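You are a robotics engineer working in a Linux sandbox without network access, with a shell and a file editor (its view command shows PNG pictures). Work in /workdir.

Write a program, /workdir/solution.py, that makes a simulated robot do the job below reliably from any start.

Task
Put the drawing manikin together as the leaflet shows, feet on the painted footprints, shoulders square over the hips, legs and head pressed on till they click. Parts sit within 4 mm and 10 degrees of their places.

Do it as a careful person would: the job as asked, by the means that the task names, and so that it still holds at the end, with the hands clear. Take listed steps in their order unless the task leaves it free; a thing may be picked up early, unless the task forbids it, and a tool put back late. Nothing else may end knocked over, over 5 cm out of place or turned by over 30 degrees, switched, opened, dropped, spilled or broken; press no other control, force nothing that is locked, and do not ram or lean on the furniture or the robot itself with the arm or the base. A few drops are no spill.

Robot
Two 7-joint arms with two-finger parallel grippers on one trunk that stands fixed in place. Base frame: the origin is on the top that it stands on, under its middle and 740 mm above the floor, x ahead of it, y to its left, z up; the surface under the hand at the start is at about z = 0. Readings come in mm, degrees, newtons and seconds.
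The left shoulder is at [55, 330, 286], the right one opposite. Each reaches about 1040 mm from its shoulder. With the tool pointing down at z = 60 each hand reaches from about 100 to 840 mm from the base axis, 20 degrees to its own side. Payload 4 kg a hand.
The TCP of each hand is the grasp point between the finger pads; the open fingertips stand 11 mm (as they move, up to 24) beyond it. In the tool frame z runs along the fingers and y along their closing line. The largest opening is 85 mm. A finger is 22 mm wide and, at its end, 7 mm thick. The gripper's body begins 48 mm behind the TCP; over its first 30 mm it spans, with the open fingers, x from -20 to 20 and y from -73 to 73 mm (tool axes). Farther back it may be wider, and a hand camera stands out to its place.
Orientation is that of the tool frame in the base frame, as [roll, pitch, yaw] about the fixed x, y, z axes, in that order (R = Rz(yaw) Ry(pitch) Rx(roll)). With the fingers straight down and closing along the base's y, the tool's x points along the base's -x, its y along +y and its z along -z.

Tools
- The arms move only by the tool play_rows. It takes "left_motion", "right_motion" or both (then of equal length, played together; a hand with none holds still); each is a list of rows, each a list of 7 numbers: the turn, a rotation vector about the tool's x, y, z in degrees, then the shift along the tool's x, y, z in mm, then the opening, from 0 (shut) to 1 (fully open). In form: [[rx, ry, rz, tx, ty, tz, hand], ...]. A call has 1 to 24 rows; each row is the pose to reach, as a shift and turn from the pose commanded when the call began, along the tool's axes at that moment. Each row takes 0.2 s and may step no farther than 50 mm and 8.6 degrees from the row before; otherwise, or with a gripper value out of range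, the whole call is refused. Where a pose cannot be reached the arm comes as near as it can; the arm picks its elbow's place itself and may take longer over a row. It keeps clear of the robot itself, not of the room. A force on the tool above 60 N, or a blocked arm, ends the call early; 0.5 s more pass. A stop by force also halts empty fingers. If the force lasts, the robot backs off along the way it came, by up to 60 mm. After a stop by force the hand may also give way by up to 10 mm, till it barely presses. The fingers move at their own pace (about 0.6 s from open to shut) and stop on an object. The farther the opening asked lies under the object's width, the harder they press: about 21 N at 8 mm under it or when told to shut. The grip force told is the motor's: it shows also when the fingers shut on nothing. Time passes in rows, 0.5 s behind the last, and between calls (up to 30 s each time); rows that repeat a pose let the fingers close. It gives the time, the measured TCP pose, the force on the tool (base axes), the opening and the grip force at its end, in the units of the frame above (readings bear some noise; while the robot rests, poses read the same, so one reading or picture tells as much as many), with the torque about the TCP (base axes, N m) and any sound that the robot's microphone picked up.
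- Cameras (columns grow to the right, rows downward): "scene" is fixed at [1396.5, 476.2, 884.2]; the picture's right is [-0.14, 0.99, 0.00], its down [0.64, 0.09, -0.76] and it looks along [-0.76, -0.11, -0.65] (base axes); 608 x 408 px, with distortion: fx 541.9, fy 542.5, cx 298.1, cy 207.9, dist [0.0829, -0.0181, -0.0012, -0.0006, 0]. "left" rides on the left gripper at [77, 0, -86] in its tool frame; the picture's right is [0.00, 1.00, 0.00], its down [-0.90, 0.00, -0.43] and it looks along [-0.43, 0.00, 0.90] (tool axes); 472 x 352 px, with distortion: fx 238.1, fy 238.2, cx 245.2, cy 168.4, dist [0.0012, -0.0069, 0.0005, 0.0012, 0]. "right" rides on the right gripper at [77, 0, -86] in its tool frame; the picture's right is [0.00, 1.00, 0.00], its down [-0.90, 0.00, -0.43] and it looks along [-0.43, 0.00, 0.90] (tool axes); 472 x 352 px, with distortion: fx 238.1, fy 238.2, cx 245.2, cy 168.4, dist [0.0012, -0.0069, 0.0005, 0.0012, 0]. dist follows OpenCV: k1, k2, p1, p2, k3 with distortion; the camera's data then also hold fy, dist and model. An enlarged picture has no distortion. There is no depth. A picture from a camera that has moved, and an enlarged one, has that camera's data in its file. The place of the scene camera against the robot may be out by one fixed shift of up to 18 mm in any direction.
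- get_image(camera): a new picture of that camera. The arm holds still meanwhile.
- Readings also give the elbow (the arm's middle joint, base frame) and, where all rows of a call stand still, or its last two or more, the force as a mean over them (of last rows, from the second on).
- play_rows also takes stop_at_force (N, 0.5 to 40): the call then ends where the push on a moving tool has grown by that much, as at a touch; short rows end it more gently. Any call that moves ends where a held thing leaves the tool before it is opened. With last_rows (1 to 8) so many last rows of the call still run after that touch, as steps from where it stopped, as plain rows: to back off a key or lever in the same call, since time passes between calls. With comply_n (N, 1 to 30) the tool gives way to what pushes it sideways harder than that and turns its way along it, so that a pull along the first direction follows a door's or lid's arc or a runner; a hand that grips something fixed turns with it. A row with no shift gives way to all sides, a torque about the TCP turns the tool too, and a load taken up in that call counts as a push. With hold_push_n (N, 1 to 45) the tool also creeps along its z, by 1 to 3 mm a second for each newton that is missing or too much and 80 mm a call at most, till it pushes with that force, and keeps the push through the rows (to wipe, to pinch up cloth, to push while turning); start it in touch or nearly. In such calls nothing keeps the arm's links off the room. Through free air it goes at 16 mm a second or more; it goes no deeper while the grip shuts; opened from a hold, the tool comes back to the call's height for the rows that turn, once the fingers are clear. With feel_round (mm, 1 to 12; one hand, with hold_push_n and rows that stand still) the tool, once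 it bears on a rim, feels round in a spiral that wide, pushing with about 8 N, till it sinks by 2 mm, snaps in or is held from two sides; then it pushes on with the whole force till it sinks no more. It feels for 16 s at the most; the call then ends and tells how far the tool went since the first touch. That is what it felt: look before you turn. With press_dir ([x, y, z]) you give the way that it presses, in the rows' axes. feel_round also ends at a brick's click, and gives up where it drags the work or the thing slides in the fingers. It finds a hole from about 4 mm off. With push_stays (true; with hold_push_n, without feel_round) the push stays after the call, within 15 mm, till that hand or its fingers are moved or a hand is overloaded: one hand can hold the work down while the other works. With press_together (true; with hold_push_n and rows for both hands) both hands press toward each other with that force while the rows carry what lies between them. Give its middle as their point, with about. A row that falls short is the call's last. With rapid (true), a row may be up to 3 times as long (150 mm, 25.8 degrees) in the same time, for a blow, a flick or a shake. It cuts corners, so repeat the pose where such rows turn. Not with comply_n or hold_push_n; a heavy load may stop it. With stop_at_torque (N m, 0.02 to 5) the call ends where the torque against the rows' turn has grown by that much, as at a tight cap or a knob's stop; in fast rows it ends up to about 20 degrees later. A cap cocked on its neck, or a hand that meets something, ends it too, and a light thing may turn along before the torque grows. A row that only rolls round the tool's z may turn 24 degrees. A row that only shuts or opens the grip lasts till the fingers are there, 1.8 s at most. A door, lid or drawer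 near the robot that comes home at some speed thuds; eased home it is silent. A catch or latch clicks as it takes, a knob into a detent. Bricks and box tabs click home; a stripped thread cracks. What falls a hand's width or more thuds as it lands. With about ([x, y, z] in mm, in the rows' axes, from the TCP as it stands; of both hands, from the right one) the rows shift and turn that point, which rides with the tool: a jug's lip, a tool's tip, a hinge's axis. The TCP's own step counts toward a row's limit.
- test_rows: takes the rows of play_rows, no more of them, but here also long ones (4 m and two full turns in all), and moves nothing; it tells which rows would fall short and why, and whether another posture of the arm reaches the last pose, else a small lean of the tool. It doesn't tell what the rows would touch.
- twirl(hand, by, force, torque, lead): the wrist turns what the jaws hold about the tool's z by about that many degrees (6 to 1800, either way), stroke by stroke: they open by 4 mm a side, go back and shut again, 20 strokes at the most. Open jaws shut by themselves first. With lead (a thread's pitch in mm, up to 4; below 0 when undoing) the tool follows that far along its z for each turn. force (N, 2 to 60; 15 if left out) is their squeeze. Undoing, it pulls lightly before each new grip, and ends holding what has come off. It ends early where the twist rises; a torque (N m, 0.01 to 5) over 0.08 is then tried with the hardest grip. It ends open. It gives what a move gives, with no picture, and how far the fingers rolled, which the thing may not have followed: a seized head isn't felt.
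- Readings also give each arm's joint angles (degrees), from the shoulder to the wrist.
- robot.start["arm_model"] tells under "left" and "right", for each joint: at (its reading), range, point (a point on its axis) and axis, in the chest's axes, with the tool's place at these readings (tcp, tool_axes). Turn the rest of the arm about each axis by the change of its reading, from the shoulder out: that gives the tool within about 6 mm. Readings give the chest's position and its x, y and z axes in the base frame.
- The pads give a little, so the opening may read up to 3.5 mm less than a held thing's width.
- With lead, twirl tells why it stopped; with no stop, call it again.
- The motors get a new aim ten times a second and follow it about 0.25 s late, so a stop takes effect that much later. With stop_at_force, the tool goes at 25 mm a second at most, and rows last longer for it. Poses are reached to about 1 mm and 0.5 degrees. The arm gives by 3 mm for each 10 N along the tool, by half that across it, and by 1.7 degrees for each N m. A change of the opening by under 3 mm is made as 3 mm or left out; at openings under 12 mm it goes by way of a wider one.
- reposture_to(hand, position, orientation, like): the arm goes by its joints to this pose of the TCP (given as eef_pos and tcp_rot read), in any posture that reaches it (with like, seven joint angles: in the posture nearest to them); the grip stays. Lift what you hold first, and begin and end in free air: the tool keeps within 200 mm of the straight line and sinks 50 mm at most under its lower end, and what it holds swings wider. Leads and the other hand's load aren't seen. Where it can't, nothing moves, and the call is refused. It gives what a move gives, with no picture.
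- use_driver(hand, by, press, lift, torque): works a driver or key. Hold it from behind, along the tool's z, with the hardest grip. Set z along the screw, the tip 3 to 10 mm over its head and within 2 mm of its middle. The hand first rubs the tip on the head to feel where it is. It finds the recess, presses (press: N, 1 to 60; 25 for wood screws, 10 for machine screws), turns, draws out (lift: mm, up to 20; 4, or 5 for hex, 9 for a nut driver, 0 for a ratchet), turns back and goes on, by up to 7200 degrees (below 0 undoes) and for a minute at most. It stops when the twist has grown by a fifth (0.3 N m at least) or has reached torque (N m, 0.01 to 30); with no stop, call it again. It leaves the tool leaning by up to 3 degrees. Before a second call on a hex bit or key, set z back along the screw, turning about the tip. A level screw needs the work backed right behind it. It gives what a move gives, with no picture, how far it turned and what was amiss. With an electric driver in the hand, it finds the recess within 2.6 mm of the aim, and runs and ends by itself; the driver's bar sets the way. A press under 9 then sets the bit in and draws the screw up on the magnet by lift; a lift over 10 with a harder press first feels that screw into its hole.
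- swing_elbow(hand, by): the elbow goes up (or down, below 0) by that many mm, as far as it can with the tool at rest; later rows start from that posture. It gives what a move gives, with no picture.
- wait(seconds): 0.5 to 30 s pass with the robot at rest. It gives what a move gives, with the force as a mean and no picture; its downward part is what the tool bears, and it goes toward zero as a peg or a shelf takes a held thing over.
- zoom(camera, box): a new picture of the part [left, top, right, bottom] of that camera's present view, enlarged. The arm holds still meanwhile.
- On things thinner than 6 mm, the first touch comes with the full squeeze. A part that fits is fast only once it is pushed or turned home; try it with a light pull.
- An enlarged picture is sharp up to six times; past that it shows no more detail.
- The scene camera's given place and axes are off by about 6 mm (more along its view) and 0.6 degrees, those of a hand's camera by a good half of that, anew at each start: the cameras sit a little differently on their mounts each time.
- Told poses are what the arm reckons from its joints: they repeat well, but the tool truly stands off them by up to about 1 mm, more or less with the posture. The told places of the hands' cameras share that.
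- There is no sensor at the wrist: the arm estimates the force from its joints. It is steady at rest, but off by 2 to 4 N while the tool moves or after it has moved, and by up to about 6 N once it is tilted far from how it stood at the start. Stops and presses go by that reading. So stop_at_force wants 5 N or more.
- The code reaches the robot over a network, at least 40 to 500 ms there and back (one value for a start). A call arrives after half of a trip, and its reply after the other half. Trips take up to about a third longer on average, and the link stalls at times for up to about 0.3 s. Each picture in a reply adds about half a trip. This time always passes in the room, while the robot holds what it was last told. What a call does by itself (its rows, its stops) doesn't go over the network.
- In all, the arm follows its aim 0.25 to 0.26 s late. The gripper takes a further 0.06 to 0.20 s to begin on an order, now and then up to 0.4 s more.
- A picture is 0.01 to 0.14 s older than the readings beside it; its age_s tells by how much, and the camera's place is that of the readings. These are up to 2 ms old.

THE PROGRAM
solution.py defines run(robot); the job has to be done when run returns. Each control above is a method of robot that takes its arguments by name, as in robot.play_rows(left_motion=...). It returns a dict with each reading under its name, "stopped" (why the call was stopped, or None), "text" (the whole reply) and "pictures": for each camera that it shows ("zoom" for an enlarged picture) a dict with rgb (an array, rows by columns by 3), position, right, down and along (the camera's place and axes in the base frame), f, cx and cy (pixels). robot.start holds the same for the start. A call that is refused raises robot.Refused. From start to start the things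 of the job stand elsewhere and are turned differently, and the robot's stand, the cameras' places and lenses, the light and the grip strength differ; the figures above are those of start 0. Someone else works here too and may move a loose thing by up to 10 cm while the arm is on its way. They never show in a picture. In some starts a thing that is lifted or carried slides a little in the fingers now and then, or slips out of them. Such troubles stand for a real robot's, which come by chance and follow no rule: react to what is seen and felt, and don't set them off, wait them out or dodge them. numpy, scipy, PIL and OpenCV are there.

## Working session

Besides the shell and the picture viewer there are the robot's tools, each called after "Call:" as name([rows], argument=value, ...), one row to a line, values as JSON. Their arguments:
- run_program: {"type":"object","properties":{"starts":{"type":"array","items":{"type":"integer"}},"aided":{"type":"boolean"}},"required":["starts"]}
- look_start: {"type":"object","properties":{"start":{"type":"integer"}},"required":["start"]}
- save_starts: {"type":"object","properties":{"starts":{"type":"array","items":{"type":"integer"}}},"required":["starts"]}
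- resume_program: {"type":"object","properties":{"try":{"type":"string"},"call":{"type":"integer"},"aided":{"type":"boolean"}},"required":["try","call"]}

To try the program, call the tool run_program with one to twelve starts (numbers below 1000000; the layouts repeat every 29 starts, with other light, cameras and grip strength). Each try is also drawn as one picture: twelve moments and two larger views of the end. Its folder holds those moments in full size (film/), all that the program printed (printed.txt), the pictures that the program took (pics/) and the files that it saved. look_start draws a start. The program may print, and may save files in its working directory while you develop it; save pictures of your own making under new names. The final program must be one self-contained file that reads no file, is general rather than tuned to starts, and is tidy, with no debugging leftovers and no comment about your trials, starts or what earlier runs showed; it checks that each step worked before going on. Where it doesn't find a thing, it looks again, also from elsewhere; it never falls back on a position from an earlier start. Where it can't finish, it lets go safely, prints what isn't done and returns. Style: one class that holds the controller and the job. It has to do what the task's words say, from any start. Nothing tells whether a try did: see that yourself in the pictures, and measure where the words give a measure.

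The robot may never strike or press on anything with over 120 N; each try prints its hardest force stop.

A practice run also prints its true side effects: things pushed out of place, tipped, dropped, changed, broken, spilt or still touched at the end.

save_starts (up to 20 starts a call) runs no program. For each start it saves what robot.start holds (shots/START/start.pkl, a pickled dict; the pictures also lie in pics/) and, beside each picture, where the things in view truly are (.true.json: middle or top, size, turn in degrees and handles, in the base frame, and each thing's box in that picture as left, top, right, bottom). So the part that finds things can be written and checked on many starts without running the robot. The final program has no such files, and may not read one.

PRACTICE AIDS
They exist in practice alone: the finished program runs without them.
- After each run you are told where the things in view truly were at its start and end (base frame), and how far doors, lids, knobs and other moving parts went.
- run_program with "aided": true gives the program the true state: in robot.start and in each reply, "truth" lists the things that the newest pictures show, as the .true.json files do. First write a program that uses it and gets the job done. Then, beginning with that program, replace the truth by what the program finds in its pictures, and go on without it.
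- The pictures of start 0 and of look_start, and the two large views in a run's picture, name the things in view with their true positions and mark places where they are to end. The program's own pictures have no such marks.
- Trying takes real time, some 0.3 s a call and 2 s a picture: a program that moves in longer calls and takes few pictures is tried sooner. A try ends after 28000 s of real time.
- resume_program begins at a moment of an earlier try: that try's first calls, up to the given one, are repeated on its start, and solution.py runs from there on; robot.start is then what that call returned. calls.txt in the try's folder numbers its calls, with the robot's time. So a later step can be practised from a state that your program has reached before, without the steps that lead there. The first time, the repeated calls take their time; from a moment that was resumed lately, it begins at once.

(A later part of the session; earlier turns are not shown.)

```bash
cd /workdir; cat src/30_motion.py
```

```text
# ---------------------------------------------------------------- the controller and the job

class ManikinBuilder:
    """Finds the parts, takes them one by one and seats them. A step that fails raises RuntimeError."""

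    def __init__(self, robot):
        self.robot = robot
        self.readings = dict(robot.start)
        chest = pose(robot.start["chest position"], np.array(robot.start["chest axes"]).T)
        self.arms = {hand: read_arm(robot.start["arm_model"][hand], chest) for hand in HANDS}
        self.opening = {hand: MAX_OPENING for hand in HANDS}
        self.mount = {hand: CAMERA_MOUNT for hand in HANDS}
        self.grey = {}
        self.board = None
        self.loose = []
        self.figure = []
        self.held = None

    # ------------------------------------------------------------ readings

    def call(self, name, **arguments):
        """Calls the robot, and keeps track of its readings and of the part that it holds."""
        reply = getattr(self.robot, name)(**arguments)
        self.readings.update(reply)
        if self.held is not None:
            self.held.place = self.tool(self.held.hand) @ self.held.hold
        return reply

    def tool(self, hand):
        axes = Rotation.from_euler("xyz", self.readings[hand + "_tcp_rot"], degrees=True).as_matrix()
        return pose(self.readings[hand + "_eef_pos"], axes)

    def joints(self, hand):
        return np.array(self.readings[hand + "_joint angles"], float)

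    def width(self, hand):
        return float(self.readings[hand + "_grip_width"])

    def force(self, hand):
        return np.array(self.readings[hand + "_contact_force"], float)

    def check_grip(self):
        """Gives up the held part if the fingers have lost it."""
        if self.held is not None and self.width(self.held.hand) < 5:
            lost, self.held = self.held, None
            raise RuntimeError(f"the {lost.kind} has left the fingers")

    # ------------------------------------------------------------ clearance

    def robot_blocks(self, hand):
        """The trunk and the other arm."""
        other = HANDS[1 - HANDS.index(hand)]
        points, _, tools = forward(self.arms[other], self.joints(other)[None])
        blocks = [rod((0, 0, -50), (0, 0, 80), 65), rod((0, 0, 0), (0, 0, 1000), 38)]
        chain = [points[0, 1] * (1, 1, 0), points[0, 1], points[0, 3], points[0, 5], apply(tools[0], (0, 0, -140))]
        blocks += [rod(a - 55 * unit(b - a), b + 55 * unit(b - a), 70) for a, b in zip(chain, chain[1:])]
        return blocks + [block(tools[0] @ shift(22, 0, -80), (92, 80, 105), 40)]

    def obstacles(self, hand, but=None):
        """All that a hand has to keep clear of."""
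        blocks = self.robot_blocks(hand) + room_blocks(self.board)
        for thing in self.loose + self.figure:
            if thing.kind == "leaflet":
                blocks.append(block(thing.place @ shift(0, 12, 150), (222, 20, 162)))
            elif thing is not but:
                blocks += body_blocks(SHAPES[thing.kind], thing.place)
        return blocks

    def moving_spheres(self, hand, opening=None):
        """Spheres that cover the hand, as it is and as it is to open, and what it holds."""
        spheres = [hand_spheres(self.width(hand))]
        if opening is not None:
            spheres.append(hand_spheres(opening))
        if self.held is not None and self.held.hand == hand:
            spheres.append(body_spheres(SHAPES[self.held.kind], self.held.hold))
        return np.vstack(spheres)

    def room(self, hand, joints, blocks, spheres):
        """For each posture, its gap to each obstacle and, last, a measure of the room that the arm leaves itself."""
        arm = self.arms[hand]
        points, axes, tools = forward(arm, joints)
        on_hand, (on_links, radii) = carry(tools, spheres[:, :3]), link_spheres(points, axes)
        found = np.minimum(gaps(on_hand, spheres[:, 3], blocks), gaps(on_links, radii, blocks))
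        own = [(segment_distance(on_hand, arm.shoulder, end) - spheres[:, 3]).min(1) - 55
               for end in (points[:, 3], points[:, 1] * (1, 1, 0))]
        return np.column_stack([found, np.minimum(np.min(own + [5 * (limit_room(arm, joints) - 3)], 0), 60)])

    def path_room(self, hand, joints, path, blocks, spheres):
        """The room (steps, n, obstacles) along a path of rows from each posture, and the postures at its end."""
        traced, reached = [joints], np.ones(len(joints), bool)
        for goal in path:
            joints, miss = approach(self.arms[hand], joints, goal, 2)
            traced.append(joints)
            reached &= miss < 2.5
        if len(joints) == 1:
            traced = [a + (b - a) * s for a, b in zip(traced, traced[1:]) for s in (0, 0.25, 0.5, 0.75)] + traced[-1:]
        room = self.room(hand, np.vstack(traced), blocks, spheres).reshape(len(traced), len(joints), len(blocks) + 1)
        room[:, ~reached] = -1e3
        return room, joints

    def path_test(self, hand, stops, blocks, spheres, then=None):
        """A function that tells, for postures at the first of some poses, whether rows lead through the rest."""
        path = [p for a, b in zip(stops, stops[1:]) for p in between(a, b, step=30)]

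        def passable(joints):
            room, ends = self.path_room(hand, joints, path, blocks, spheres)
            fit = (room[:, :, :-1].min((0, 2)) > -0.5) & (room[:, :, -1].min(0) > 5)
            return fit & then(ends) if then and fit.any() else fit
        return passable

    @staticmethod
    def roomy(room, tight_start=True, tight_end=True):
        """Whether paths keep a margin, which may dwindle only toward an end that is tight anyway."""
        wanted = np.full(room.shape, 10.0)
        if tight_start:
            wanted = np.minimum(wanted, np.maximum(np.maximum.accumulate(room) - 4, np.clip(room[0] - 1.5, -30, 1)))
        if tight_end:
            wanted = np.minimum(wanted, np.maximum(np.maximum.accumulate(room[::-1])[::-1] - 4, 1))
        return (room >= wanted).all((0, 2))

    # ------------------------------------------------------------ planning

    def lifted(self, hand, tool, height):
        """The tool pose raised to a height and drawn to where the arm reaches it."""
        result = tool.copy()
        result[2, 3] = max(tool[2, 3], height)
        way = result[:3, 3] - WRIST_TO_TCP * result[:3, 2] - self.arms[hand].shoulder
        out = np.linalg.norm(way[:2])
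        farthest = np.sqrt(max(700.0 ** 2 - way[2] ** 2, 1.0))
        if height > tool[2, 3] and out > farthest:
            result[:2, 3] -= way[:2] * (1 - farthest / out)
        return result

    def safe_height(self, spheres, *tools):
        """The tool's height at which it passes over any loose part, wherever that may have been put."""
        tops = [apply(t.place, SHAPES[t.kind].points)[:, 2].max() for t in self.loose
                if t.kind in PARTS and t.kind != "arm"]
        hanging = max((spheres[:, 3] - spheres[:, :3] @ tool[2, :3]).max() for tool in tools)
        return max(tops + [50]) + 12 + hanging

    def can_sweep(self, hand, a, b, blocks, spheres):
        """Whether the joints can turn evenly from one posture to another, the tool near its straight line."""
        places = forward(self.arms[hand], np.linspace(a, b, 12))[2][:, :3, 3]
        straight = np.linspace(places[0], places[-1], len(places))
        if np.linalg.norm(places - straight, axis=1).max() > 150 or places[:, 2].min() < straight[:, 2].min() - 30:
            return False
        count = max(np.abs(b - a).max() / 3, np.linalg.norm(np.diff(places, axis=0), axis=1).max() * 0.7)
        room = self.room(hand, np.linspace(a, b, int(count) + 3), blocks, spheres + (0, 0, 0, SWING))
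        return self.roomy(room[:, None], tight_end=False)[0]

    def find_detour(self, hand, start, goals, blocks, spheres):
        """Postures that lead from one to any of some others, by way of a roadmap."""
        nodes = hanging_postures(self.arms[hand])
        nodes = nodes[self.room(hand, nodes, blocks, spheres + (0, 0, 0, SWING)).min(1) >= 12]
        nodes = np.vstack([start, goals, nodes])
        weighted = nodes * (1, 2, 0.7, 1, 0.4, 0.5, 0.25)
        lengths = cdist(weighted, weighted)
        cost = np.where(lengths < np.sort(lengths, 1)[:, [min(30, len(nodes) - 1)]], lengths + 15, 0)
        cost, sound = np.maximum(cost, cost.T), set()
        for _ in range(150):
            total, before = dijkstra(cost, indices=0, return_predecessors=True)
            route = [1 + int(np.argmin(total[1:len(goals) + 1]))]
            if not np.isfinite(total[route[0]]):
                return None
            while route[0]:
                route.insert(0, before[route[0]])
            for i, j in set(zip(route, route[1:])) - sound:
                if self.can_sweep(hand, nodes[i], nodes[j], blocks, spheres):
                    sound.add((i, j))
                else:
                    cost[i, j] = cost[j, i] = 0
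            if sound.issuperset(zip(route, route[1:])):
                return self.straighten(hand, nodes[route], blocks, spheres)
        return None

    def straighten(self, hand, route, blocks, spheres):
        """A route of postures without needless stops or wrist turns; its start is left out."""
        even = route.copy()
        even[:, 6] = np.linspace(route[0, 6], route[-1, 6], len(route))
        if all(self.can_sweep(hand, a, b, blocks, spheres) for a, b in zip(even, even[1:])):
            route = even
        kept = [0]
        while kept[-1] < len(route) - 1:
            kept.append(next(j for j in range(len(route) - 1, kept[-1], -1) if j == kept[-1] + 1
                             or self.can_sweep(hand, route[kept[-1]], route[j], blocks, spheres)))
        return list(route[kept[1:]])

    def plan_travel(self, hand, goal, then, spheres, effort):
        """A way to a pose, as rows, postures and rows again, that leaves the arm fit for what follows.

        then(joints) tells for postures at the goal whether the next moves can be made from them.
        Effort 0 allows rows alone, 1 also one change of posture, 2 any detour."""
        start, now, blocks = self.tool(hand), self.joints(hand)[None], self.obstacles(hand)
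        ends = postures(self.arms[hand], goal)
        if not len(ends) or not (then(ends) & (self.room(hand, ends, blocks, spheres).min(1) > 1)).any():
            return None
        lowest = min(start[2, 3], goal[2, 3])
        if np.linalg.norm(goal[:2, 3] - start[:2, 3]) > 110:
            lowest = max(lowest, self.safe_height(spheres, start, goal))
        heights = [lowest] + [h for h in (130, 190, 250, 310, 370, 440) if h > lowest + 20]
        tops = [(self.lifted(hand, start, h), self.lifted(hand, goal, h)) for h in heights]
        for long_way in (False, True):
            for a, b in tops:
                path = between(start, a, step=35) + between(a, b, long_way) + between(b, goal, step=35)
                room, end = self.path_room(hand, now, path, blocks, spheres)
                if self.roomy(room)[0] and then(end)[0]:
                    return path, [], []
        open_ways = []
        for a, b in tops if effort else []:
            if hand_gap(np.array([a, b]), spheres + (0, 0, 0, SWING), blocks).min() < 4:
                continue
            rise, sink = between(start, a, step=35), between(b, goal, step=35)
            room, top = self.path_room(hand, now, rise, blocks, spheres)
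            options = postures(self.arms[hand], b)
            if not self.roomy(room)[0] or not len(options):
                continue
            room, end = self.path_room(hand, options, sink, blocks, spheres)
            fit = self.roomy(room, tight_start=False) & then(end)
            options = options[fit]
            cost = np.abs(options - top).max(1) - 2 * room[0, fit].min(1) + np.abs(options[:, 4])
            for option in options[np.argsort(cost)]:
                if self.can_sweep(hand, top[0], option, blocks, spheres):
                    return rise, [option], sink
            if len(options) and effort > 1:
                open_ways.append((abs(b[2, 3] - 300), rise, top, options, sink))
        for _, rise, top, options, sink in sorted(open_ways, key=lambda way: way[0])[:3]:
            route = self.find_detour(hand, top, options, blocks, spheres)
            if route:
                return rise, route, sink
        return None

    # ------------------------------------------------------------ motion

    def play(self, hand, path, opening=None, **options):
        """Plays tool poses as rows, with the fingers going to an opening in mm. Returns the last reply."""
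        if opening is not None:
            self.opening[hand] = opening
        grip = float(np.clip(self.opening[hand] / MAX_OPENING, 0, 1))
        start = self.tool(hand)
        size = int(np.ceil(len(path) / np.ceil(len(path) / 24)))
        for first in range(0, len(path), size):
            steps = [inverse(start) @ goal for goal in path[first:first + size]]
            rows = [[*Rotation.from_matrix(s[:3, :3]).as_rotvec(degrees=True).tolist(), *s[:3, 3].tolist(), grip]
                    for s in steps]
            reply = self.call("play_rows", **{hand + "_motion": rows}, **options)
            self.check_grip()
            start = start @ steps[-1]
            if reply["stopped"] or apart(self.tool(hand), start)[0] > 15:
                break
        return reply

    def line(self, hand, goal, step=45.0, opening=None, **options):
        return self.play(hand, between(self.tool(hand), goal, step=step), opening, **options)

    def set_grip(self, hand, opening):
        return self.play(hand, [self.tool(hand)], opening)

    def follow(self, hand, path, opening=None):
        """Plays a path, if it moves at all, and lets the arm settle. Tells whether the tool is at its end."""
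        path = [p for p, q in zip(path, [self.tool(hand)] + path) if max(apart(p, q)) > 0.3]
        if not path and opening in (None, self.opening[hand]):
            return True
        path = path or [self.tool(hand)]
        reply = self.play(hand, path + path[-1:], opening)
        distance, angle = apart(self.tool(hand), path[-1])
        return not reply["stopped"] and distance < 4 and angle < 2

    def reposture(self, hand, joints):
        """Turns the joints to a posture. Tells whether they got there."""
        goal = forward(self.arms[hand], joints[None])[2][0]
        orientation = Rotation.from_matrix(goal[:3, :3]).as_euler("xyz", degrees=True)
        try:
            reply = self.call("reposture_to", hand=hand, position=goal[:3, 3].tolist(),
                              orientation=orientation.tolist(), like=joints.tolist())
        except self.robot.Refused:
            return False
        self.check_grip()
        return not reply["stopped"] and np.abs(self.joints(hand) - joints).max() < 5

    def travel(self, hand, goal, then=None, opening=None, effort=2):
        """Takes the tool to a pose round everything known. Tells whether it got there."""
        then = then or (lambda joints: np.ones(len(joints), bool))
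        for _ in range(4):
            way = self.plan_travel(hand, goal, then, self.moving_spheres(hand, opening), effort)
            if way is None:
                return False
            first, route, last = way
            if (self.follow(hand, first, opening) and all(self.reposture(hand, joints) for joints in route)
                    and self.follow(hand, last) and then(self.joints(hand)[None])[0]):
                return True
        return False

    def visit(self, hand, goals, then=None, opening=None):
        """Goes to the first of some poses that takes the least effort; then(goal) gives the test for it."""
        return any(self.travel(hand, goal, then and then(goal), opening, effort)
                   for effort in range(3) for goal in goals)

    def stand_off(self, hand, near, then, opening=None):
        """Goes beside and above a pose, for a first look at what lies there."""
        blocks, spheres = self.obstacles(hand), self.moving_spheres(hand, opening)
        height = max(self.safe_height(spheres, near), near[2, 3] + 15)
        side = np.copysign(45, (self.arms[hand].shoulder - near[:3, 3]) @ near[:3, 1])
        goals = [self.lifted(hand, near @ shift(y=y), height) for y in (side, -side, 0)] + [near]
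        if not self.visit(hand, goals, lambda goal: self.path_test(hand, [goal, near], blocks, spheres, then), opening):
            raise RuntimeError("the arm finds no way there")
```

```bash
cd /workdir; cat src/40_look.py src/50_job.py
```

```text
    # ------------------------------------------------------------ looking

    def look(self, hand, points=None, margin=0.0):
        """A view from a hand's camera, enlarged to some points with so many mm round them."""
        whole = self.robot.start["pictures"][hand]
        size = np.array(whole["rgb"].shape[1::-1], float)
        low, high = np.zeros(2), size
        if points is not None:
            local = apply(inverse(self.tool(hand) @ self.mount[hand]), np.reshape(points, (-1, 3)))
            scale = whole["f"] / np.maximum(local[:, 2:], 30)
            pixels = local[:, :2] * scale + (whole["cx"], whole["cy"])
            low = np.clip((pixels - margin * scale).min(0), 0, size - 30)
            high = np.clip((pixels + margin * scale).max(0), low + 30, size)
        picture = self.call("zoom", camera=hand, box=[*low.tolist(), *high.tolist()])["pictures"]["zoom"]
        view = read_view(picture, self.tool(hand) @ self.mount[hand], self.grey.get(hand, (0, 0)))
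        view.hiders = [(shape(self.width(h)), self.tool(h), 1.0) for h in HANDS for shape in (finger_pads, finger_links)]
        view.load = [] if self.held is None else [(SHAPES[self.held.kind], self.held.place, 1.5)]
        return view

    def amid(self, views, things):
        """The views, with all that is known to be there hiding these things."""
        others = [(SHAPES[t.kind], t.place, 1.5) for t in self.loose + self.figure if not any(t is s for s in things)]
        carried = any(t is self.held for t in things)
        return [SimpleNamespace(**{**vars(v), "hiders": v.hiders + others + ([] if carried else v.load)}) for v in views]

    def measure(self, views, things, pivot, doubt, reach=4.0):
        """The motion that brings things from where they are thought to be to where the views show them.

        Also tells the share of their outline that agrees with the views then."""
        views, body = self.amid(views, things), joined(things)
        moved = fit(views, body, pivot, doubt, reach)
        share, length = agreement(views, body, moved)
        return moved, share * min(length / 30, 1)

    def calibrate(self, hand):
        """Finds where the hand's camera sits, from the finger pads that it sees."""
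        width, tool = self.width(hand), self.tool(hand)
        views = [self.look(hand, apply(tool, (0, side * (width / 2 + 5), fingertip(width) - 15)), 30) for side in (-1, 1)]
        for view in views:
            view.camera, view.hiders = CAMERA_MOUNT, [(finger_links(width), np.eye(4), 1.0)]
        pads = finger_pads(width)
        starts = [shift(x, y) for x in (-4, 0, 4) for y in (-4, 0, 4)]
        places = [fit(views, pads, CAMERA_MOUNT, (4, 4, 4, 0.01, 0.01, 0.01), 5, start) for start in starts]
        shares = [agreement(views, pads, place)[0] for place in places]
        if max(shares) > 0.5:
            self.mount[hand] = inverse(places[np.argmax(shares)]) @ CAMERA_MOUNT
        return max(shares)

    def face(self, hand, target, distance):
        """Brings a hand's camera to where it sees a point from above. Tells whether it got there."""
        aim = apply(CAMERA_MOUNT, (0, -0.1 * distance, distance))
        goals = [pose(target) @ turn("z", yaw) @ turn("y", 180 + lean) @ pose(-aim)
                 for yaw in range(0, 360, 30) for lean in (0, -18, 18)]
        goals = [goal for goal in goals if len(postures(self.arms[hand], goal))]
        goals.sort(key=lambda goal: np.dot(apart(self.tool(hand), goal), (1, 3)) + 3 * tilt(goal))
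        return self.visit(hand, goals[:10], opening=MAX_OPENING)

    # ------------------------------------------------------------ choosing a grip

    @staticmethod
    def pick_stops(grip):
        """The tool's poses before, at and after taking a part."""
        return [grip @ shift(z=-70), grip, shift(z=35) @ grip]

    @staticmethod
    def put_stops(goal, hold):
        """The tool's poses before, just above, at and after setting a part down."""
        tool = goal.place @ inverse(hold)
        above = shift(z=goal.entry + 4) @ tool
        return [shift(*goal.aside, 22) @ above, above, tool, tool @ shift(z=-55)]

    def choose_grip(self, thing, goals, hand):
        """The grip that serves best to take a part to one of some goals, or None."""
        arm, grips = self.arms[hand], grips_of(thing)
        blocks, own = self.obstacles(hand, but=thing), body_blocks(SHAPES[thing.kind], thing.place)
        picks = np.array([thing.place @ grip.tool for grip in grips]).reshape(-1, 4, 4)
        usable, widths = within_reach(arm, picks), np.array([grip.width for grip in grips])
        for width in set(widths[usable]):
            some = usable & (widths == width)
            usable[some] = ((hand_gap(picks[some], jaws(width, PICK_PLAY), blocks) > 1.2)
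                            & (hand_gap(picks[some], hand_spheres(width + PICK_PLAY), own) > 1))
        grips, picks = [grip for grip, good in zip(grips, usable) if good], picks[usable]
        if not grips:
            return None
        puts = np.array([goal.place for goal in goals])[None] @ np.array([grip.tool for grip in grips])[:, None]
        costs = ((np.array([grip.drawback for grip in grips]) + tilt(picks) + turning(self.tool(hand), picks) / 10)[:, None]
                 + 1.3 * tilt(puts) + turning(picks[:, None], puts) / 10 + [goal.drawback for goal in goals])
        costs[(tilt(puts) > 93) | ~within_reach(arm, puts)] = np.inf
        known = {}

        def entries(stops, spheres):
            key = np.round(stops[1], 1).tobytes()
            if key not in known:
                joints = postures(arm, stops[0]) if hand_gap(np.array(stops), spheres, blocks).min() > 0.8 else []
                known[key] = joints[self.path_test(hand, stops, blocks, spheres)(joints)] if len(joints) else []
            return known[key]

        best, least, tried = None, np.inf, 0
        for i, j in zip(*np.unravel_index(np.argsort(costs, None)[:6000], costs.shape)):
            if costs[i, j] >= least or tried > 60:
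                break
            first = entries(self.pick_stops(picks[i]), jaws(grips[i].width, PICK_PLAY))
            then = len(first) and entries(self.put_stops(goals[j], inverse(grips[i].tool)), jaws(grips[i].width, PUT_PLAY))
            if len(first) and len(then):
                ways = cdist(self.joints(hand)[None] * JOINT_COSTS, first * JOINT_COSTS, "chebyshev").T
                cost = costs[i, j] + (ways + cdist(first * JOINT_COSTS, then * JOINT_COSTS, "chebyshev")).min()
                cost += 40 / min(len(first), len(then))
                tried += 1
                if cost < least:
                    best, least = SimpleNamespace(**vars(grips[i]), hand=hand, cost=cost), cost
        return best

    def choose_goal(self, goals):
        """The goal to which the held part can best be taken."""
        hand, hold = self.held.hand, self.held.hold
        blocks, spheres = self.obstacles(hand), jaws(self.width(hand), PUT_PLAY)
        best, least = None, np.inf
        for goal in goals:
            stops = self.put_stops(goal, hold)
            joints = postures(self.arms[hand], stops[0]) if tilt(stops[0]) < 100 else []
            joints = joints[self.path_test(hand, stops, blocks, spheres)(joints)] if len(joints) else []
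            if len(joints):
                cost = np.abs((joints - self.joints(hand)) * JOINT_COSTS).max(1).min() + 40 / len(joints)
                cost += 1.3 * tilt(stops[0]) + goal.drawback
                if cost < least:
                    best, least = goal, cost
        return best

    # ------------------------------------------------------------ taking a part

    def confirm(self, views, thing):
        """Sets a resting thing's place right from views of it."""
        pivot = pose(apply(thing.place, SHAPES[thing.kind].points.mean(0)))
        upright = abs(thing.place[2, 2]) > 0.99 and thing.kind != "arm"
        doubt = (5, 5, 0.8, 0.2, 0.2, 8) if upright else (5, 5, 1.5, 3, 3, 6)
        moved, share = self.measure(views, [thing], pivot, doubt, 6)
        if share < 0.45:
            raise RuntimeError(f"the {thing.kind} is not where it was")
        thing.place = moved @ thing.place

    def pick(self, thing, grip):
        """Takes a part and lifts it."""
        hand, opening, spheres = grip.hand, grip.width + PICK_PLAY, jaws(grip.width, PICK_PLAY)

        def plan():
            stops = self.pick_stops(thing.place @ grip.tool)
            return stops, self.path_test(hand, stops, self.obstacles(hand, but=thing), spheres)

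        stops, passable = plan()
        self.stand_off(hand, stops[0], passable, opening)
        views = [self.look(hand, apply(thing.place, SHAPES[thing.kind].points), 20)]
        self.confirm(views, thing)
        stops, passable = plan()
        if not self.travel(hand, stops[0], passable, opening):
            raise RuntimeError(f"the hand can't get at the {thing.kind}")
        views.append(self.look(hand, apply(thing.place, SHAPES[thing.kind].points), 8))
        self.confirm(views, thing)
        stops, passable = plan()
        path = between(self.tool(hand), stops[1] @ shift(z=-55), step=5)
        self.play(hand, path + between(path[-1], stops[1], step=5), stop_at_force=9)
        if apart(self.tool(hand), stops[1])[0] > 2.5:
            self.line(hand, stops[0], step=20)
            raise RuntimeError(f"the hand met something on its way to the {thing.kind}")
        self.set_grip(hand, 0)
        if not -5 < self.width(hand) - grip.width < 2.5:
            self.set_grip(hand, opening)
            self.line(hand, stops[0], step=20)
            raise RuntimeError(f"the fingers missed the {thing.kind}")
        hold = inverse(self.tool(hand)) @ thing.place
        thing.hand, thing.site = hand, grip.site
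        thing.hold = shift(y=-(hold @ grip.site)[1, 3]) @ hold
        self.loose, self.held = [t for t in self.loose if t is not thing], thing
        self.line(hand, stops[2], step=8)

    def measure_hold(self, view):
        """Sets right how the held part sits in the fingers."""
        thing, tool = self.held, self.tool(self.held.hand)
        pivot = pose((thing.place @ thing.site)[:3, 3], tool[:3, :3])
        moved, share = self.measure([view], [thing], pivot, (2, 0.4, 0.7, 1, 3, 3), 3)
        if share < 0.45:
            raise RuntimeError(f"can't tell how the {thing.kind} sits in the fingers")
        thing.place = moved @ thing.place
        thing.hold = inverse(tool) @ thing.place

    # ------------------------------------------------------------ seating a part

    def seat_goals(self, kind):
        """The poses in which the next part of a kind may be seated."""
        goals, plinth = [], self.figure[0].place
        for seat in PARTS[kind].seats:
            if not any(t.kind == kind and t.seat is seat for t in self.figure):
                aside = 12 * unit(plinth[:2, :2] @ seat[:2, 3])
                goals += [SimpleNamespace(place=plinth @ seat @ same, seat=seat, same=same, entry=PARTS[kind].entry,
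                                          aside=aside, drawback=0) for same in symmetries(kind)]
        return goals

    def measure_support(self, views, kind, seat):
        """Sets the figure's place right from views of the parts that show where a seat is."""
        support = [t for t in self.figure if t.kind in PARTS[kind].rests_on]
        moved, share = self.measure(views, support, self.figure[0].place @ seat, (3, 3, 0.7, 0.3, 0.3, 3))
        if share < 0.45:
            raise RuntimeError(f"the seat of the {kind} is not where it was")
        for thing in self.figure:
            thing.place = moved @ thing.place

    def support_points(self, kind, seat):
        points = joined([t for t in self.figure if t.kind in PARTS[kind].rests_on]).points
        return points[points[:, 2] > (self.figure[0].place @ seat)[2, 3] - 40]

    def seat(self):
        """Seats the held part on the figure and lets go of it."""
        thing, hand = self.held, self.held.hand
        goal = self.choose_goal(self.seat_goals(thing.kind))
        if goal is None:
            raise RuntimeError(f"the {thing.kind} can't be seated from this grip")
        spheres = jaws(self.width(hand), PUT_PLAY)

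        def plan():
            goal.place = self.figure[0].place @ goal.seat @ goal.same
            stops = self.put_stops(goal, thing.hold)
            return stops, self.path_test(hand, stops, self.obstacles(hand), spheres)

        stops, passable = plan()
        self.stand_off(hand, stops[0], passable)
        self.measure_hold(self.look(hand, apply(thing.place, SHAPES[thing.kind].points), 6))
        views = [self.look(hand, self.support_points(thing.kind, goal.seat), 8)]
        self.measure_support(views, thing.kind, goal.seat)
        stops, passable = plan()
        if not self.travel(hand, stops[0], passable):
            raise RuntimeError(f"the {thing.kind} can't be brought over its seat")
        views.append(self.look(hand, np.vstack([self.support_points(thing.kind, goal.seat),
                                                apply(thing.place, SHAPES[thing.kind].points)]), 5))
        self.measure_hold(views[-1])
        self.measure_support(views, thing.kind, goal.seat)
        stops, passable = plan()
        self.insert(goal, stops)

    def insert(self, goal, stops):
        thing, hand = self.held, self.held.hand
        self.play(hand, between(self.tool(hand), stops[1], step=5) + [stops[1]], stop_at_force=8)
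        self.line(hand, shift(z=-1) @ stops[2], step=2, stop_at_force=7)
        print("short", thing.place[2, 3] - goal.place[2, 3])
        if PARTS[thing.kind].clicks:
            down = (-self.tool(hand)[2, :3]).tolist()
            self.play(hand, [self.tool(hand)] * 10, hold_push_n=22, press_dir=down)
            print("short after press", thing.place[2, 3] - goal.place[2, 3])
        self.held = None
        thing.seat, thing.place = goal.seat, self.figure[0].place @ goal.seat
        self.figure.append(thing)
        self.set_grip(hand, self.width(hand) + PUT_PLAY + 1)
        self.line(hand, self.tool(hand) @ shift(z=-55), step=15)
        self.set_grip(hand, 70)
        view = self.look(hand, np.vstack([self.support_points(thing.kind, goal.seat), apply(thing.place, SHAPES[thing.kind].points)]), 6)
        self.measure_support([view], thing.kind, goal.seat)
        moved, share = self.measure([view], [thing], thing.place, (0.4, 0.4, 5, 2, 2, 8))
        off = inverse(thing.place) @ moved @ thing.place
        print("seated", thing.kind, off[:3, 3], Rotation.from_matrix(off[:3, :3]).as_rotvec(degrees=True), share)
```

```bash
cd /workdir; cat dev/exp.py dev/fake.py solution.py /tmp/f.py /tmp/sum.sh
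```

```text
"""truth-aided development subclass with logging"""
import pickle,time,glob,sys,traceback
for f in sorted(glob.glob('/workdir/src/*.py')): 
    pass
SRC=''.join(open(f).read() for f in sorted(glob.glob('/workdir/src/*.py')))
open('/tmp/built_%d.py'%__import__('os').getpid(),'w').write(SRC)
exec(compile(SRC,'/tmp/built_%d.py'%__import__('os').getpid(),'exec'))
np.set_printoptions(precision=1,suppress=True,linewidth=170)
def down(p,yaw,tilt=0): return pose(p)@turn('z',yaw)@turn('y',tilt)@turn('x',180)
def kind_of(t): return t['name'].split()[-1]
def true_pose(t):
    k=kind_of(t);P=pose([*t['centre'][:2],t['foot_top_z'][0]])@turn('z',t['yaw'])
    if k=='leg': P=P@shift(0,9.9,0)
    if k=='arm': P=pose([*t['centre'][:2],135.3])@turn('z',t['yaw'])@shift(-11.4,0,0)@turn('y',3)
    if k=='leaflet': P=P@shift(0,-96.5,0)@turn('x',-26)
    return P
class Logged(ManikinBuilder):
    quiet=False
    def __init__(s,robot):
        super().__init__(robot);s.log=[];s.t0=time.time()
    def call(s,name,**k):
        r=super().call(name,**k)
        if name=='zoom': s.pic=dict(r['pictures']['zoom']);s.pic['truth']=r.get('truth');return r
        h=k.get('hand') or ('left' if 'left_motion' in k else 'right')
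        if 'clock' in r and not s.quiet:
            opt={a:b for a,b in k.items() if not a.endswith('motion') and a not in('hand','position','orientation','like','press_dir')}
            print(f"{r['clock']:6.1f}",name[:4],h[0],len(k.get(h+'_motion',[])),opt or '',s.tool(h)[:3,3],'q',np.round(s.joints(h)).astype(int),'F',s.force(h),'w',s.width(h),r.get(h+'_gripper_force'),[l for l in r['text'].split('\n') if not l.startswith(('left_','right_','chest','clock')) and 'joints allow' not in l] or '')
        return r
    def look(s,hand,*a,**k):
        v=super().look(hand,*a,**k);p=s.pic
        p.update(tag=sys._getframe(1).f_code.co_name,hand=hand,tool={h:s.tool(h) for h in HANDS},width={h:s.width(h) for h in HANDS},mount=s.mount[hand],grey=s.grey.get(hand),board=s.board,
                 things=[(t.kind,t.place.copy(),w) for w,l in(('loose',s.loose),('figure',s.figure),('held',[s.held] if s.held else [])) for t in l],clock=s.readings['clock'])
        s.log.append(p);return v
    def measure(s,views,things,pivot,doubt,*a,**k):
        m,share=super().measure(views,things,pivot,doubt,*a,**k);d=inverse(pivot)@m@pivot
        if not s.quiet: print('       fit',sys._getframe(1).f_code.co_name,len(s.log)-1,[t.kind for t in things],d[:3,3],Rotation.from_matrix(d[:3,:3]).as_rotvec(degrees=True),round(share,2))
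        return m,share
    def save(s): pickle.dump(s.log,open('log.pkl','wb'))
class X(Logged):
    def from_truth(s):
        T=s.robot.start['truth'];b=[t for t in T if kind_of(t)=='board'][0];s.board=pose([*b['centre'][:2],0])@turn('z',b['yaw'])
        s.loose=[SimpleNamespace(kind=kind_of(t),place=true_pose(t)) for t in T if kind_of(t) not in('board','plinth')]
        s.loose.append(SimpleNamespace(kind='rack',place=s.board@shift(250,80,10)))
        s.figure=[SimpleNamespace(kind='plinth',place=s.board@shift(0,30,10))]
        s.near,s.far=HANDS if s.board[1,3]>0 else HANDS[::-1]
"""stand-in for the robot: kinematics, painted pictures, crude grasping"""
import pickle,json,os
from exp import *
COL={'light':(200,150,98),'dark':(110,80,58),'steel':(150,152,158),'black':(35,35,38),'white':(235,235,235),'hole':(25,18,12)}
def load_truth(k):
    T={}
    for c in['scene','left','right']:
        for t in json.load(open(f'/workdir/shots/{k}/pics/000_{c}.true.json'))['things']: T[(t['name'],tuple(t['centre']))]=t
    return list(T.values())
class Fake:
    class Refused(Exception): pass
    def __init__(s,k):
        s.start=pickle.load(open(f'/workdir/shots/{k}/start.pkl','rb'));T=s.start['truth']=load_truth(k)
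        s.r={k:v for k,v in s.start.items() if k not in('pictures','truth','arm_model')}
        chest=pose(s.start['chest position'],np.array(s.start['chest axes']).T);s.arms={h:read_arm(s.start['arm_model'][h],chest) for h in HANDS}
        b=[t for t in T if kind_of(t)=='board'][0];s.board=pose([*b['centre'][:2],0])@turn('z',b['yaw'])
        s.things=[SimpleNamespace(kind=kind_of(t),place=true_pose(t)) for t in T if kind_of(t) not in('board','plinth')]
        s.things+=[SimpleNamespace(kind='rack',place=s.board@shift(250,80,10)),SimpleNamespace(kind='plinth',place=s.board@shift(0,30,10))]
        s.held=None;s.r['clock']=0.;s.repost=0
        for h in HANDS: s.put(h,np.array(s.r[h+'_joint angles'],float),0)
    def T(s,h): return forward(s.arms[h],np.array([s.r[h+'_joint angles']],float))[2][0]
    def put(s,h,q,dt):
        s.r[h+'_joint angles']=q;T=s.T(h);s.r[h+'_eef_pos']=T[:3,3];s.r[h+'_tcp_rot']=Rotation.from_matrix(T[:3,:3]).as_euler('xyz',degrees=True)
        if s.held and s.held[0]==h: s.held[1].place=T@s.held[2]
        s.r['clock']=round(s.r['clock']+dt,1);s.r['text']='';return dict(s.r)
    def play_rows(s,**k):
        h='left' if 'left_motion' in k else 'right';q=np.array(s.r[h+'_joint angles'],float)[None];T=forward(s.arms[h],q)[2][0];rows=k[h+'_motion'];prev=np.eye(4)
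        assert 1<=len(rows)<=24
        for r in rows:
            D=pose(r[3:6],Rotation.from_rotvec(r[:3],degrees=True).as_matrix());d,a=apart(D,prev);assert d<=50 and a<=8.6,(d,a);prev=D
            q=approach(s.arms[h],q,T@D)[0]
        w=rows[-1][6]*85
        if s.held and s.held[0]==h:
            if w>s.r[h+'_grip_width']+1: s.release();s.r[h+'_grip_width']=w
        else:
            if w==0:
                for t in s.things:
                    if t.kind not in PARTS: continue
                    H=inverse(T)@t.place;P=apply(H,surface(t.kind));tip=fingertip(25);P=P[(np.abs(P[:,0])<11)&(P[:,2]<tip)&(P[:,2]>tip-38)&(np.abs(P[:,1])<s.r[h+'_grip_width']/2)]
                    if len(P): w=np.ptp(P[:,1])-.7;s.held=(h,t,shift(y=-(P[:,1].max()+P[:,1].min())/2)@H);break
            s.r[h+'_grip_width']=w
        return s.put(h,q[0],.2*len(rows)+.8)
    def release(s): s.held=None
    def reposture_to(s,hand,like,**k):
        s.repost+=1;return s.put(hand,np.array(like),1+np.abs(np.array(like)-s.r[hand+'_joint angles']).max()/17)
    def zoom(s,camera,box):
        p=s.start['pictures'][camera];z=min(472/(box[2]-box[0]),351/(box[3]-box[1]),20);c=np.array([box[0]+box[2],box[1]+box[3]])/2
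        C=s.T(camera)@CAMERA_MOUNT if camera!='scene' else pose(p['position'],np.c_[p['right'],p['down'],p['along']])
        pic=dict(f=p['f']*z,cx=236+(p['cx']-c[0])*z,cy=175+(p['cy']-c[1])*z,position=C[:3,3],right=C[:3,0],down=C[:3,1],along=C[:3,2])
        v=SimpleNamespace(camera=C,f=pic['f'],centre=np.array([pic['cx'],pic['cy']]));im=np.empty((702,944,3),np.uint8);im[:]=(178,162,138)
        def paint(P,col):
            if ((P-C[:3,3])@C[:3,2]).max()<15: return
            u=np.clip(project(v,P)[0]*2+.5,-1e5,1e5);cv2.fillConvexPoly(im,np.round(cv2.convexHull(u.astype(np.float32))*8).astype(np.int32),col,cv2.LINE_8,3)
        for x in range(-380,380,76):
            for y in(-150,-50,50):
                P=apply(s.board,np.vstack([rectangle(z,38,50,at=(x+38,y+50)) for z in(0,10)]))
                if ((P-C[:3,3])@C[:3,2]).min()>10: paint(P,(128,128,128))
        items=[(SHAPES[t.kind],t.place) for t in s.things]+[(f(s.r[h+'_grip_width']),s.T(h)) for h in HANDS for f in(finger_pads,finger_links)]
        todo=[]
        for body,place in items:
            ds=[]
            for i,pc in enumerate(body.pieces):
                P=apply(place,pc.points);ds.append(np.linalg.norm(P.mean(0)-C[:3,3])+(200 if len(P)==8 and pc.tone=='white' else 0))
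                if ((P-C[:3,3])@C[:3,2]).min()>10: todo.append((ds[-1],P,tuple(int(a*(1-.07*(i%3))) for a in COL[pc.tone])))
            for m in body.marks:
                P=apply(place,m.points)
                if unit(C[:3,3]-P[0])@unit(place[:3,:3]@m.lift)>.1 and ((P-C[:3,3])@C[:3,2]).min()>10: todo.append((ds[0]-.01,P,COL[m.tone]))
        for _,P,col in sorted(todo,key=lambda a:-a[0]): paint(P,col)
        pic['rgb']=cv2.resize(im,(472,351),interpolation=cv2.INTER_AREA);s.r['clock']=round(s.r['clock']+.3,1)
        return {'pictures':{'zoom':pic}}
_S={}
def surface(kind):
    if kind not in _S:
        rng=np.random.default_rng(0);out=[]
        for p in SHAPES[kind].pieces:
            F=p.points[ConvexHull(p.points).simplices];w=rng.dirichlet((1,1,1),(len(F),12));out.append((w@F).reshape(-1,3))
        _S[kind]=np.vstack(out)
    return _S[kind]
import sys; sys.path.insert(0,'/workdir/dev')
from exp import *
def run(robot):
    b=X(robot);b.from_truth();sx=-1 if b.near=='left' else 1
    try:
        def survey(h,x,dist):
            P=apply(b.board,(x,-20,10))
            if not b.face(h,P,dist): print('NO FACE');return
            v=b.look(h)
            if h not in b.grey:
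                g=np.stack(np.meshgrid(np.arange(-330,331,15),np.arange(-110,111,15),[10]),-1).reshape(-1,3);g=apply(b.board,g);g=g[in_sight(v,g)]
                b.grey[h]=np.median(tints(sample(v.image,project(v,g)[0][None])[0]),0)
                print('calib',b.calibrate(h),(b.mount[h]-CAMERA_MOUNT)[:3,3],b.grey[h]*100)
            for t in b.loose+b.figure:
                c=apply(t.place,SHAPES[t.kind].points.mean(0))
                if t.kind not in('leaflet','arm') and in_sight(v,c[None])[0] and np.linalg.norm(c-P)<270: b.look(h,apply(t.place,SHAPES[t.kind].points),25)
        survey(b.far,sx*230,400)
        print('park',b.travel(b.far,down((400,330*sx,330),180)))
        survey(b.near,0,400);survey(b.near,-sx*230,400)
        for kind in 'leg leg hips ball chest arm arm neck head'.split():
            t0=time.time();opts=[(b.choose_grip(t,b.seat_goals(kind),b.near),t) for t in b.loose if t.kind==kind]
            opts=[o for o in opts if o[0]]
            g,t=min(opts,key=lambda o:o[0].cost)
            print('=====',kind,'cost',round(g.cost),'width',g.width,'tool',g.tool[:3,3],g.tool[:3,2],round(time.time()-t0,1))
            b.pick(t,g);b.seat()
        b.travel(b.near,b.lifted(b.near,b.tool(b.near),380))
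    finally: b.save()
import sys;sys.path.insert(0,'/workdir/dev');sys.path.insert(0,'/workdir')
import os;os.chdir('/tmp')
from fake import *;import solution
solution.run(Fake(int(sys.argv[1])))
k=$1; python3 /tmp/f.py $k > /tmp/o$k 2>&1; echo $k repo $(grep -c repo /tmp/o$k) seated $(grep -c seated /tmp/o$k) $(grep -E "play|repo" /tmp/o$k | tail -1 | cut -c1-7) $(grep -E "Error" /tmp/o$k | tail -1 | cut -c1-80)
```

```bash
cd /workdir; cat dev/vis.py dev/show.py; ls runs shots | tr '\n' ' '; ls shots/0 shots/0/pics; python3 -c "
import json;print(json.dumps(json.load(open('shots/0/pics/000_scene.true.json')))[:2500])"
```

```text
import pickle,time,sys
for f in ('10_head','15_shapes','17_parts','20_vision'): exec(compile(open(f'/workdir/src/{f}.py').read(),f,'exec'))
from show import sheet
from scipy.optimize import least_squares
np.set_printoptions(precision=2,suppress=True,linewidth=170)
def told(p): return pose(p['position'],Rotation.from_matrix(np.c_[p['right'],p['down'],p['along']]).as_matrix())
def draw(view,items,gamma=.7,s=1,tag=''):
    im=(255*(view.image/255)**gamma).astype(np.uint8);im=cv2.resize(im,None,fx=s,fy=s,interpolation=cv2.INTER_CUBIC)
    for body,place in items:
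        l=outline(view,body,place,.7)
        for u in l.pixels: cv2.circle(im,tuple(np.round(((u+.5)*s-.5)*8).astype(int)),6,(0,0,255),-1,cv2.LINE_8,3)
    cv2.putText(im,str(tag),(3,14),0,.5,(255,0,255),1);return im
def sdist(poly,u,n):
    """distance from u along n to the closed polyline (nearest crossing)"""
    a=poly;b=np.roll(poly,-1,0);d=b-a;L=np.maximum((d*d).sum(1),1e-9)
    t=np.clip(((u[:,None]-a)*d).sum(2)/L,0,1);v=u[:,None]-(a+t[...,None]*d);k=(v*v).sum(2).argmin(1);v=v[np.arange(len(u)),k]
    return np.linalg.norm(v,axis=1)*np.sign((v*n).sum(1))
def bundle(build,x0,sig,reaches=(3,2,1.2,.8,.5,.5),verbose=True):
    """build(x)->list of (view,body,place); x0,sig dicts of arrays. Fits everything."""
    keys=list(x0);sz=[np.size(x0[k]) for k in keys];cat=lambda d:np.concatenate([np.broadcast_to(np.asarray(d[k],float),np.shape(x0[k])).ravel() for k in keys])
    un=lambda v:{k:a.reshape(np.shape(x0[k])) if np.ndim(x0[k]) else float(a[0]) for k,a in zip(keys,np.split(v,np.cumsum(sz)[:-1]))}
    v0=cat(x0);S=cat(sig);v=v0.copy()
    for reach in reaches:
        obs=[]
        for view,body,place in build(un(v)):
            l=outline(view,body,place,max(.7,reach/2))
            if len(l.points)<3: obs.append(None);continue
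            m,c=find_edges(view,l,reach);o=m*l.scale;bl=np.hypot(.12,.5/l.scale)
            w=np.sqrt(c/(1+(m/np.maximum(bl,reach/3))**2)**2)/bl/l.scale
            obs.append((l.pixels+o[:,None]*l.normals,l.normals,l.owners,w,m[c>.1]))
        def res(v):
            R=[(v-v0)/S]
            for ob,(view,body,place) in zip(obs,build(un(v))):
                if ob is None: continue
                u,n,own,w,_=ob;r=np.zeros(len(u))
                for k in np.unique(own):
                    if k<len(body.pieces): P=project(view,apply(place,body.pieces[k].points))[0];P=P[cv2.convexHull(P.astype(np.float32),returnPoints=False)[:,0]]
                    else: P=project(view,apply(place,body.marks[k-len(body.pieces)].points))[0]
                    r[own==k]=sdist(P,u[own==k],n[own==k])
                R.append(r*w)
            return np.concatenate(R)
        r=res(v);J=np.array([(res(v+np.eye(len(v))[i]*min(S[i]*.05,.02))-r)/min(S[i]*.05,.02) for i in range(len(v))]).T
        H=J.T@J;v=v-np.linalg.solve(H,J.T@r)
    if verbose:
        print('median miss per view',np.array([np.median(np.abs(o[4])) if o and len(o[4]) else -1 for o in obs]))
        sd=un(np.sqrt(np.diag(np.linalg.inv(H))))
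        for k,a in un(v).items(): print(k,np.round(a,2).tolist(),'  +-',np.round(np.max(sd[k]),2))
    return un(v)
def mot(a): return pose(a[:3],Rotation.from_rotvec(a[3:],degrees=True).as_matrix())
M0=pose((77,0,-86),Rotation.from_matrix(np.array([[0,1,0],[-.9026,0,-.4305],[-.4305,0,.9026]]).T).as_matrix())
L8=pickle.load(open('/workdir/runs/008_start6/log.pkl','rb'));L9=pickle.load(open('/workdir/runs/009_start18/log.pkl','rb'))
M8=mot([-2.97,3.15,-5.0,.04,.16,.11])
def slab(tone,ring,y0,y1):
    """ring given in (x,z) as columns 0,1, extruded along y"""
    return solid(tone,*(np.c_[ring[:,0],np.full(len(ring),y),ring[:,1]] for y in (y0,y1)))
def fingers(w,tip=None,a=11,t=7.5,c=5,L=38,b=7,bt=14.5,bz=7):
    tip=fingertip(w) if tip is None else tip;P=[]
    for s in(-1,1):
        r=rectangle(0,a,L/2,c,(0,tip-L/2));r=np.vstack([r[:16,:2],[[-a,tip-L],[a,tip-L]]])
        P.append(slab('black',r,s*w/2,s*(w/2+t)))
    for s in(-1,1):
        P.append(solid('black',rectangle(tip-bz,b,(bt-t-2)/2,0,(0,s*(w/2+(bt+t-2)/2))),rectangle(tip-bz-5,b,(bt-t)/2,0,(0,s*(w/2+(bt+t)/2))),rectangle(tip-L,b,(bt-t)/2,0,(0,s*(w/2+(bt+t)/2)))))
        P.append(solid('black',rectangle(tip-34,15,11,0,(0,s*(w/2+13))),rectangle(tip-42,20,15,0,(0,s*(w/2+15))),rectangle(-62,20,31,0,(0,s*38))))
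    return form(P)
def hand_hiders(T,w): return [(finger_pads(w),T,.8),(finger_links(w),T,1.)]
def lview(p,M,D=(0,0,0)):
    if '_v' not in p: p['_v']=read_view(p,None);p['_v'].hiders=sum((hand_hiders(p['tool'][h],p['width'][h]) for h in HANDS),[])
    v=p['_v'];v.camera=shift(*D)@p['tool'][p['hand']]@M0@M;return v
ML8=mot([3.2,.95,-2.05,.24,.01,.3]);ML9=mot([.05,.38,-2.87,0,.31,.1])
def study(shape,x0,sig,items,show=None,cols=4,scale=1,reaches=(3,2.5,2,1.5,1.2,.8,.5,.5)):
    """items: (picture, mount, part pose in base, group)"""
    G=max(i[3] for i in items)+1
    x0=dict(x0,G=np.zeros((G,6)));sig=dict(sig,G=sig.get('G',[1.5,1.5,1.5,1,1,2]))
    def build(x):
        b=shape(x);return [(lview(p,M),b,P@mot(x['G'][g])) for p,M,P,g in items]
    x=bundle(build,x0,sig,reaches)
    sheet([draw(v,[(b,P)],.6) for v,b,P in build(x)],cols,scale=scale);return x
def held(p,depth,spin=0): return p['tool']['right']@shift(0,0,depth)@turn('x',180)@turn('z',spin)
import json,os
def truth(k):
    T={}
    for c in['scene','left','right']:
        for t in json.load(open(f'/workdir/shots/{k}/pics/000_{c}.true.json'))['things']: T[(t['name'],tuple(t['centre']))]=t
    return list(T.values())
def start(k): return pickle.load(open(f'/workdir/shots/{k}/start.pkl','rb'))
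def board_of(T):
    b=[t for t in T if 'board' in t['name']][0];return pose([*b['centre'][:2],0])@turn('z',b['yaw'])
KS=sorted(map(int,os.listdir('/workdir/shots')))
def kind_of(t): return t['name'].split()[-1]
def true_pose(t):
    """only right for upright things"""
    k=kind_of(t);P=pose([*t['centre'][:2],t['foot_top_z'][0]])@turn('z',t['yaw'])
    if k=='leg': P=P@shift(0,9.9,0)
    if k=='arm': P=pose([*t['centre'][:2],135.3])@turn('z',t['yaw'])@shift(-11,0,0)@turn('y',3)
    return P
def mask_of(view,body,place,tones=None):
    m=np.zeros(view.image.shape[:2],np.uint8)
    for p in body.pieces:
        if tones and p.tone not in tones: continue
        u=project(view,apply(place,p.points))[0]
        if np.abs(u).max()<5000: cv2.fillConvexPoly(m,np.round(cv2.convexHull(u.astype(np.float32))*8).astype(np.int32),1,cv2.LINE_8,3)
    return m
def finger_mount(p,w):
    v=read_view(p,M0);v.hiders=[];P=fit([v],finger_pads(w),np.eye(4),M0,(4,4,4,.01,.01,.01),(8,6,5,4,3,2,1.2,.8,.5));return inverse(P)@M0
def logs(name): return pickle.load(open(f'/workdir/runs/{name}/log.pkl','rb'))
def rview(p,skip=()):
    v=read_view(p,squared(p['tool'][p['hand']]@p['mount']),p['grey'] if p['grey'] is not None else (0,0));v.hiders=sum((hand_hiders(p['tool'][h],p['width'][h]) for h in HANDS),[])
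    v.hiders+=[(SHAPES[k],P,1.5) for i,(k,P,w) in enumerate(p['things']) if i not in skip];return v
def samples(L,kind,tags=('pick','seat','insert')):
    out=[]
    for n,p in enumerate(L):
        if p['tag'] not in tags: continue
        for i,(k,P,w) in enumerate(p['things']):
            if k!=kind: continue
            v=rview(p,[i]);l=outline(v,SHAPES[k],P);u=project(v,apply(P,SHAPES[k].points))[0]
            if len(l.points)>60 and in_frame(v,u).mean()>.7 and np.median(l.scale)>2.2: out.append((n,v,P,w))
    return out
def refit(shape,x0,sig,S,cols=6,scale=.62,reaches=(2.5,2,1.5,1.2,.8,.6,.5,.5)):
    """S: (tag,view,pose,where); every view has its own pose, loosely tied to the logged one"""
    G=np.zeros((len(S),6));sg=np.array([[1.5,1.5,.7,.3,.3,2] if s[3]!='held' else [1.5,1.5,.7,1.5,1.5,2] for s in S])
    def build(x):
        b=shape(x);return [(v,b,P@mot(g)) for (n,v,P,w),g in zip(S,x['G'])]
    x=bundle(build,dict(x0,G=G),dict(sig,G=sg),reaches,verbose=False)
    for k in x0: print(k,np.round(x[k],2).tolist())
    print('dz',x['G'][:,2].round(1),[round(agreement([v],b,P)[0],2) for v,b,P in build(x)])
    sheet([draw(v,[(b,P)],.7,tag=s[0]) for s,(v,b,P) in zip(S,build(x))][:18],cols,scale=scale);return x
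import sys,pickle,numpy as np,cv2
def sheet(ims,cols,path='/tmp/a.png',scale=1):
    h=max(i.shape[0] for i in ims);w=max(i.shape[1] for i in ims);rows=(len(ims)+cols-1)//cols
    W=np.zeros((h*rows,w*cols,3),np.uint8)
    for k,i in enumerate(ims): W[(k//cols)*h:(k//cols)*h+i.shape[0],(k%cols)*w:(k%cols)*w+i.shape[1]]=i
    if scale!=1: W=cv2.resize(W,None,fx=scale,fy=scale,interpolation=cv2.INTER_AREA if scale<1 else cv2.INTER_CUBIC)
    cv2.imwrite(path,W[...,::-1])
if __name__=='__main__':
    L=pickle.load(open(sys.argv[1],'rb'));idx=eval(sys.argv[2]) if len(sys.argv)>2 and sys.argv[2]!='-' else range(len(L))
    ims=[]
    for i in idx:
        im=L[i]['rgb'].copy();cv2.putText(im,f"{i} {L[i].get('tag','')}",(3,14),0,.5,(255,0,255),1);ims.append(im)
    sheet(ims,int(sys.argv[3]) if len(sys.argv)>3 else 3,scale=float(sys.argv[4]) if len(sys.argv)>4 else 1)
runs: 003_start6 004_start6 006_start6 007_start6 008_start6 009_start18 011_start0 011_start18  shots: 0 1 10 1000 11 12 13 14 15 16 17 18 19 2 20 21 22 23 24 25 26 27 28 29 3 30 31 39 4 5 500000 58 59 6 60 61 62 63 64 65 66 67 68 69 7 70 71 72 73 74 75 76 77 8 9 shots/0:
pics
start.pkl

shots/0/pics:
000_left.json
000_left.png
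000_left.true.json
000_right.json
000_right.png
000_right.true.json
000_scene.json
000_scene.png
000_scene.true.json
{"time_s": 0.0, "things": [{"name": "manikin hips", "centre": [221.0, 255.0, 41.0], "size": [54.0, 32.0, 62.0], "yaw": -79.0, "tilt": 0, "foot_top_z": [10.0, 72.0], "box": [264, 145, 283, 168]}, {"name": "waist ball", "centre": [529.0, 277.0, 20.0], "size": [28.0, 28.0, 20.0], "yaw": -59.0, "tilt": 0, "foot_top_z": [10.0, 30.0], "box": [253, 234, 265, 246]}, {"name": "manikin chest", "centre": [315.0, 286.0, 47.0], "size": [57.0, 34.0, 73.0], "yaw": 38.0, "tilt": 0, "foot_top_z": [10.0, 83.0], "box": [270, 163, 287, 191]}, {"name": "manikin arm", "centre": [549.0, 539.0, 81.0], "size": [32.0, 19.0, 118.0], "yaw": -135.0, "tilt": 3, "foot_top_z": [22.0, 141.0], "box": [372, 214, 386, 256]}, {"name": "manikin arm", "centre": [592.0, 583.0, 81.0], "size": [32.0, 19.0, 118.0], "yaw": 45.0, "tilt": 3, "foot_top_z": [22.0, 141.0], "box": [394, 230, 410, 276]}, {"name": "manikin neck", "centre": [485.0, 489.0, 16.0], "size": [15.0, 15.0, 12.0], "yaw": 166.0, "tilt": 0, "foot_top_z": [10.0, 22.0], "box": [350, 234, 357, 242]}, {"name": "manikin leg", "centre": [278.0, 351.0, 80.0], "size": [23.0, 42.0, 139.0], "yaw": -88.0, "tilt": 0, "foot_top_z": [10.0, 149.0], "box": [301, 137, 310, 184]}, {"name": "manikin leg", "centre": [274.0, 184.0, 80.0], "size": [23.0, 42.0, 139.0], "yaw": 55.0, "tilt": 0, "foot_top_z": [10.0, 149.0], "box": [236, 127, 250, 177]}, {"name": "manikin head", "centre": [774.0, 497.0, 28.0], "size": [27.0, 27.0, 36.0], "yaw": 158.0, "tilt": 0, "foot_top_z": [10.0, 47.0], "box": [342, 330, 357, 348]}, {"name": "leaflet", "centre": [272.0, 595.0, 133.0], "size": [420.0, 193.0, 265.0], "yaw": 41.0, "tilt": 0, "foot_top_z": [0.0, 265.0], "box": [322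, 56, 506, 252]}, {"name": "weighted plinth", "centre": [429.0, 349.0, 26.0], "size": [124.0, 124.0, 32.0], "yaw": 45.0, "tilt": 0, "foot_top_z": [10.0, 42.0], "box": [271, 197, 322, 235]}, {"name": "manikin work board", "centre": [450.0, 327.0, 68.0], "size": [760.0, 300.0, 135.0], "yaw": 45.0, "tilt": 0, "foot_top_z": [0.0, 135.0], "box": [157, 133, 453, 372]}]}
```

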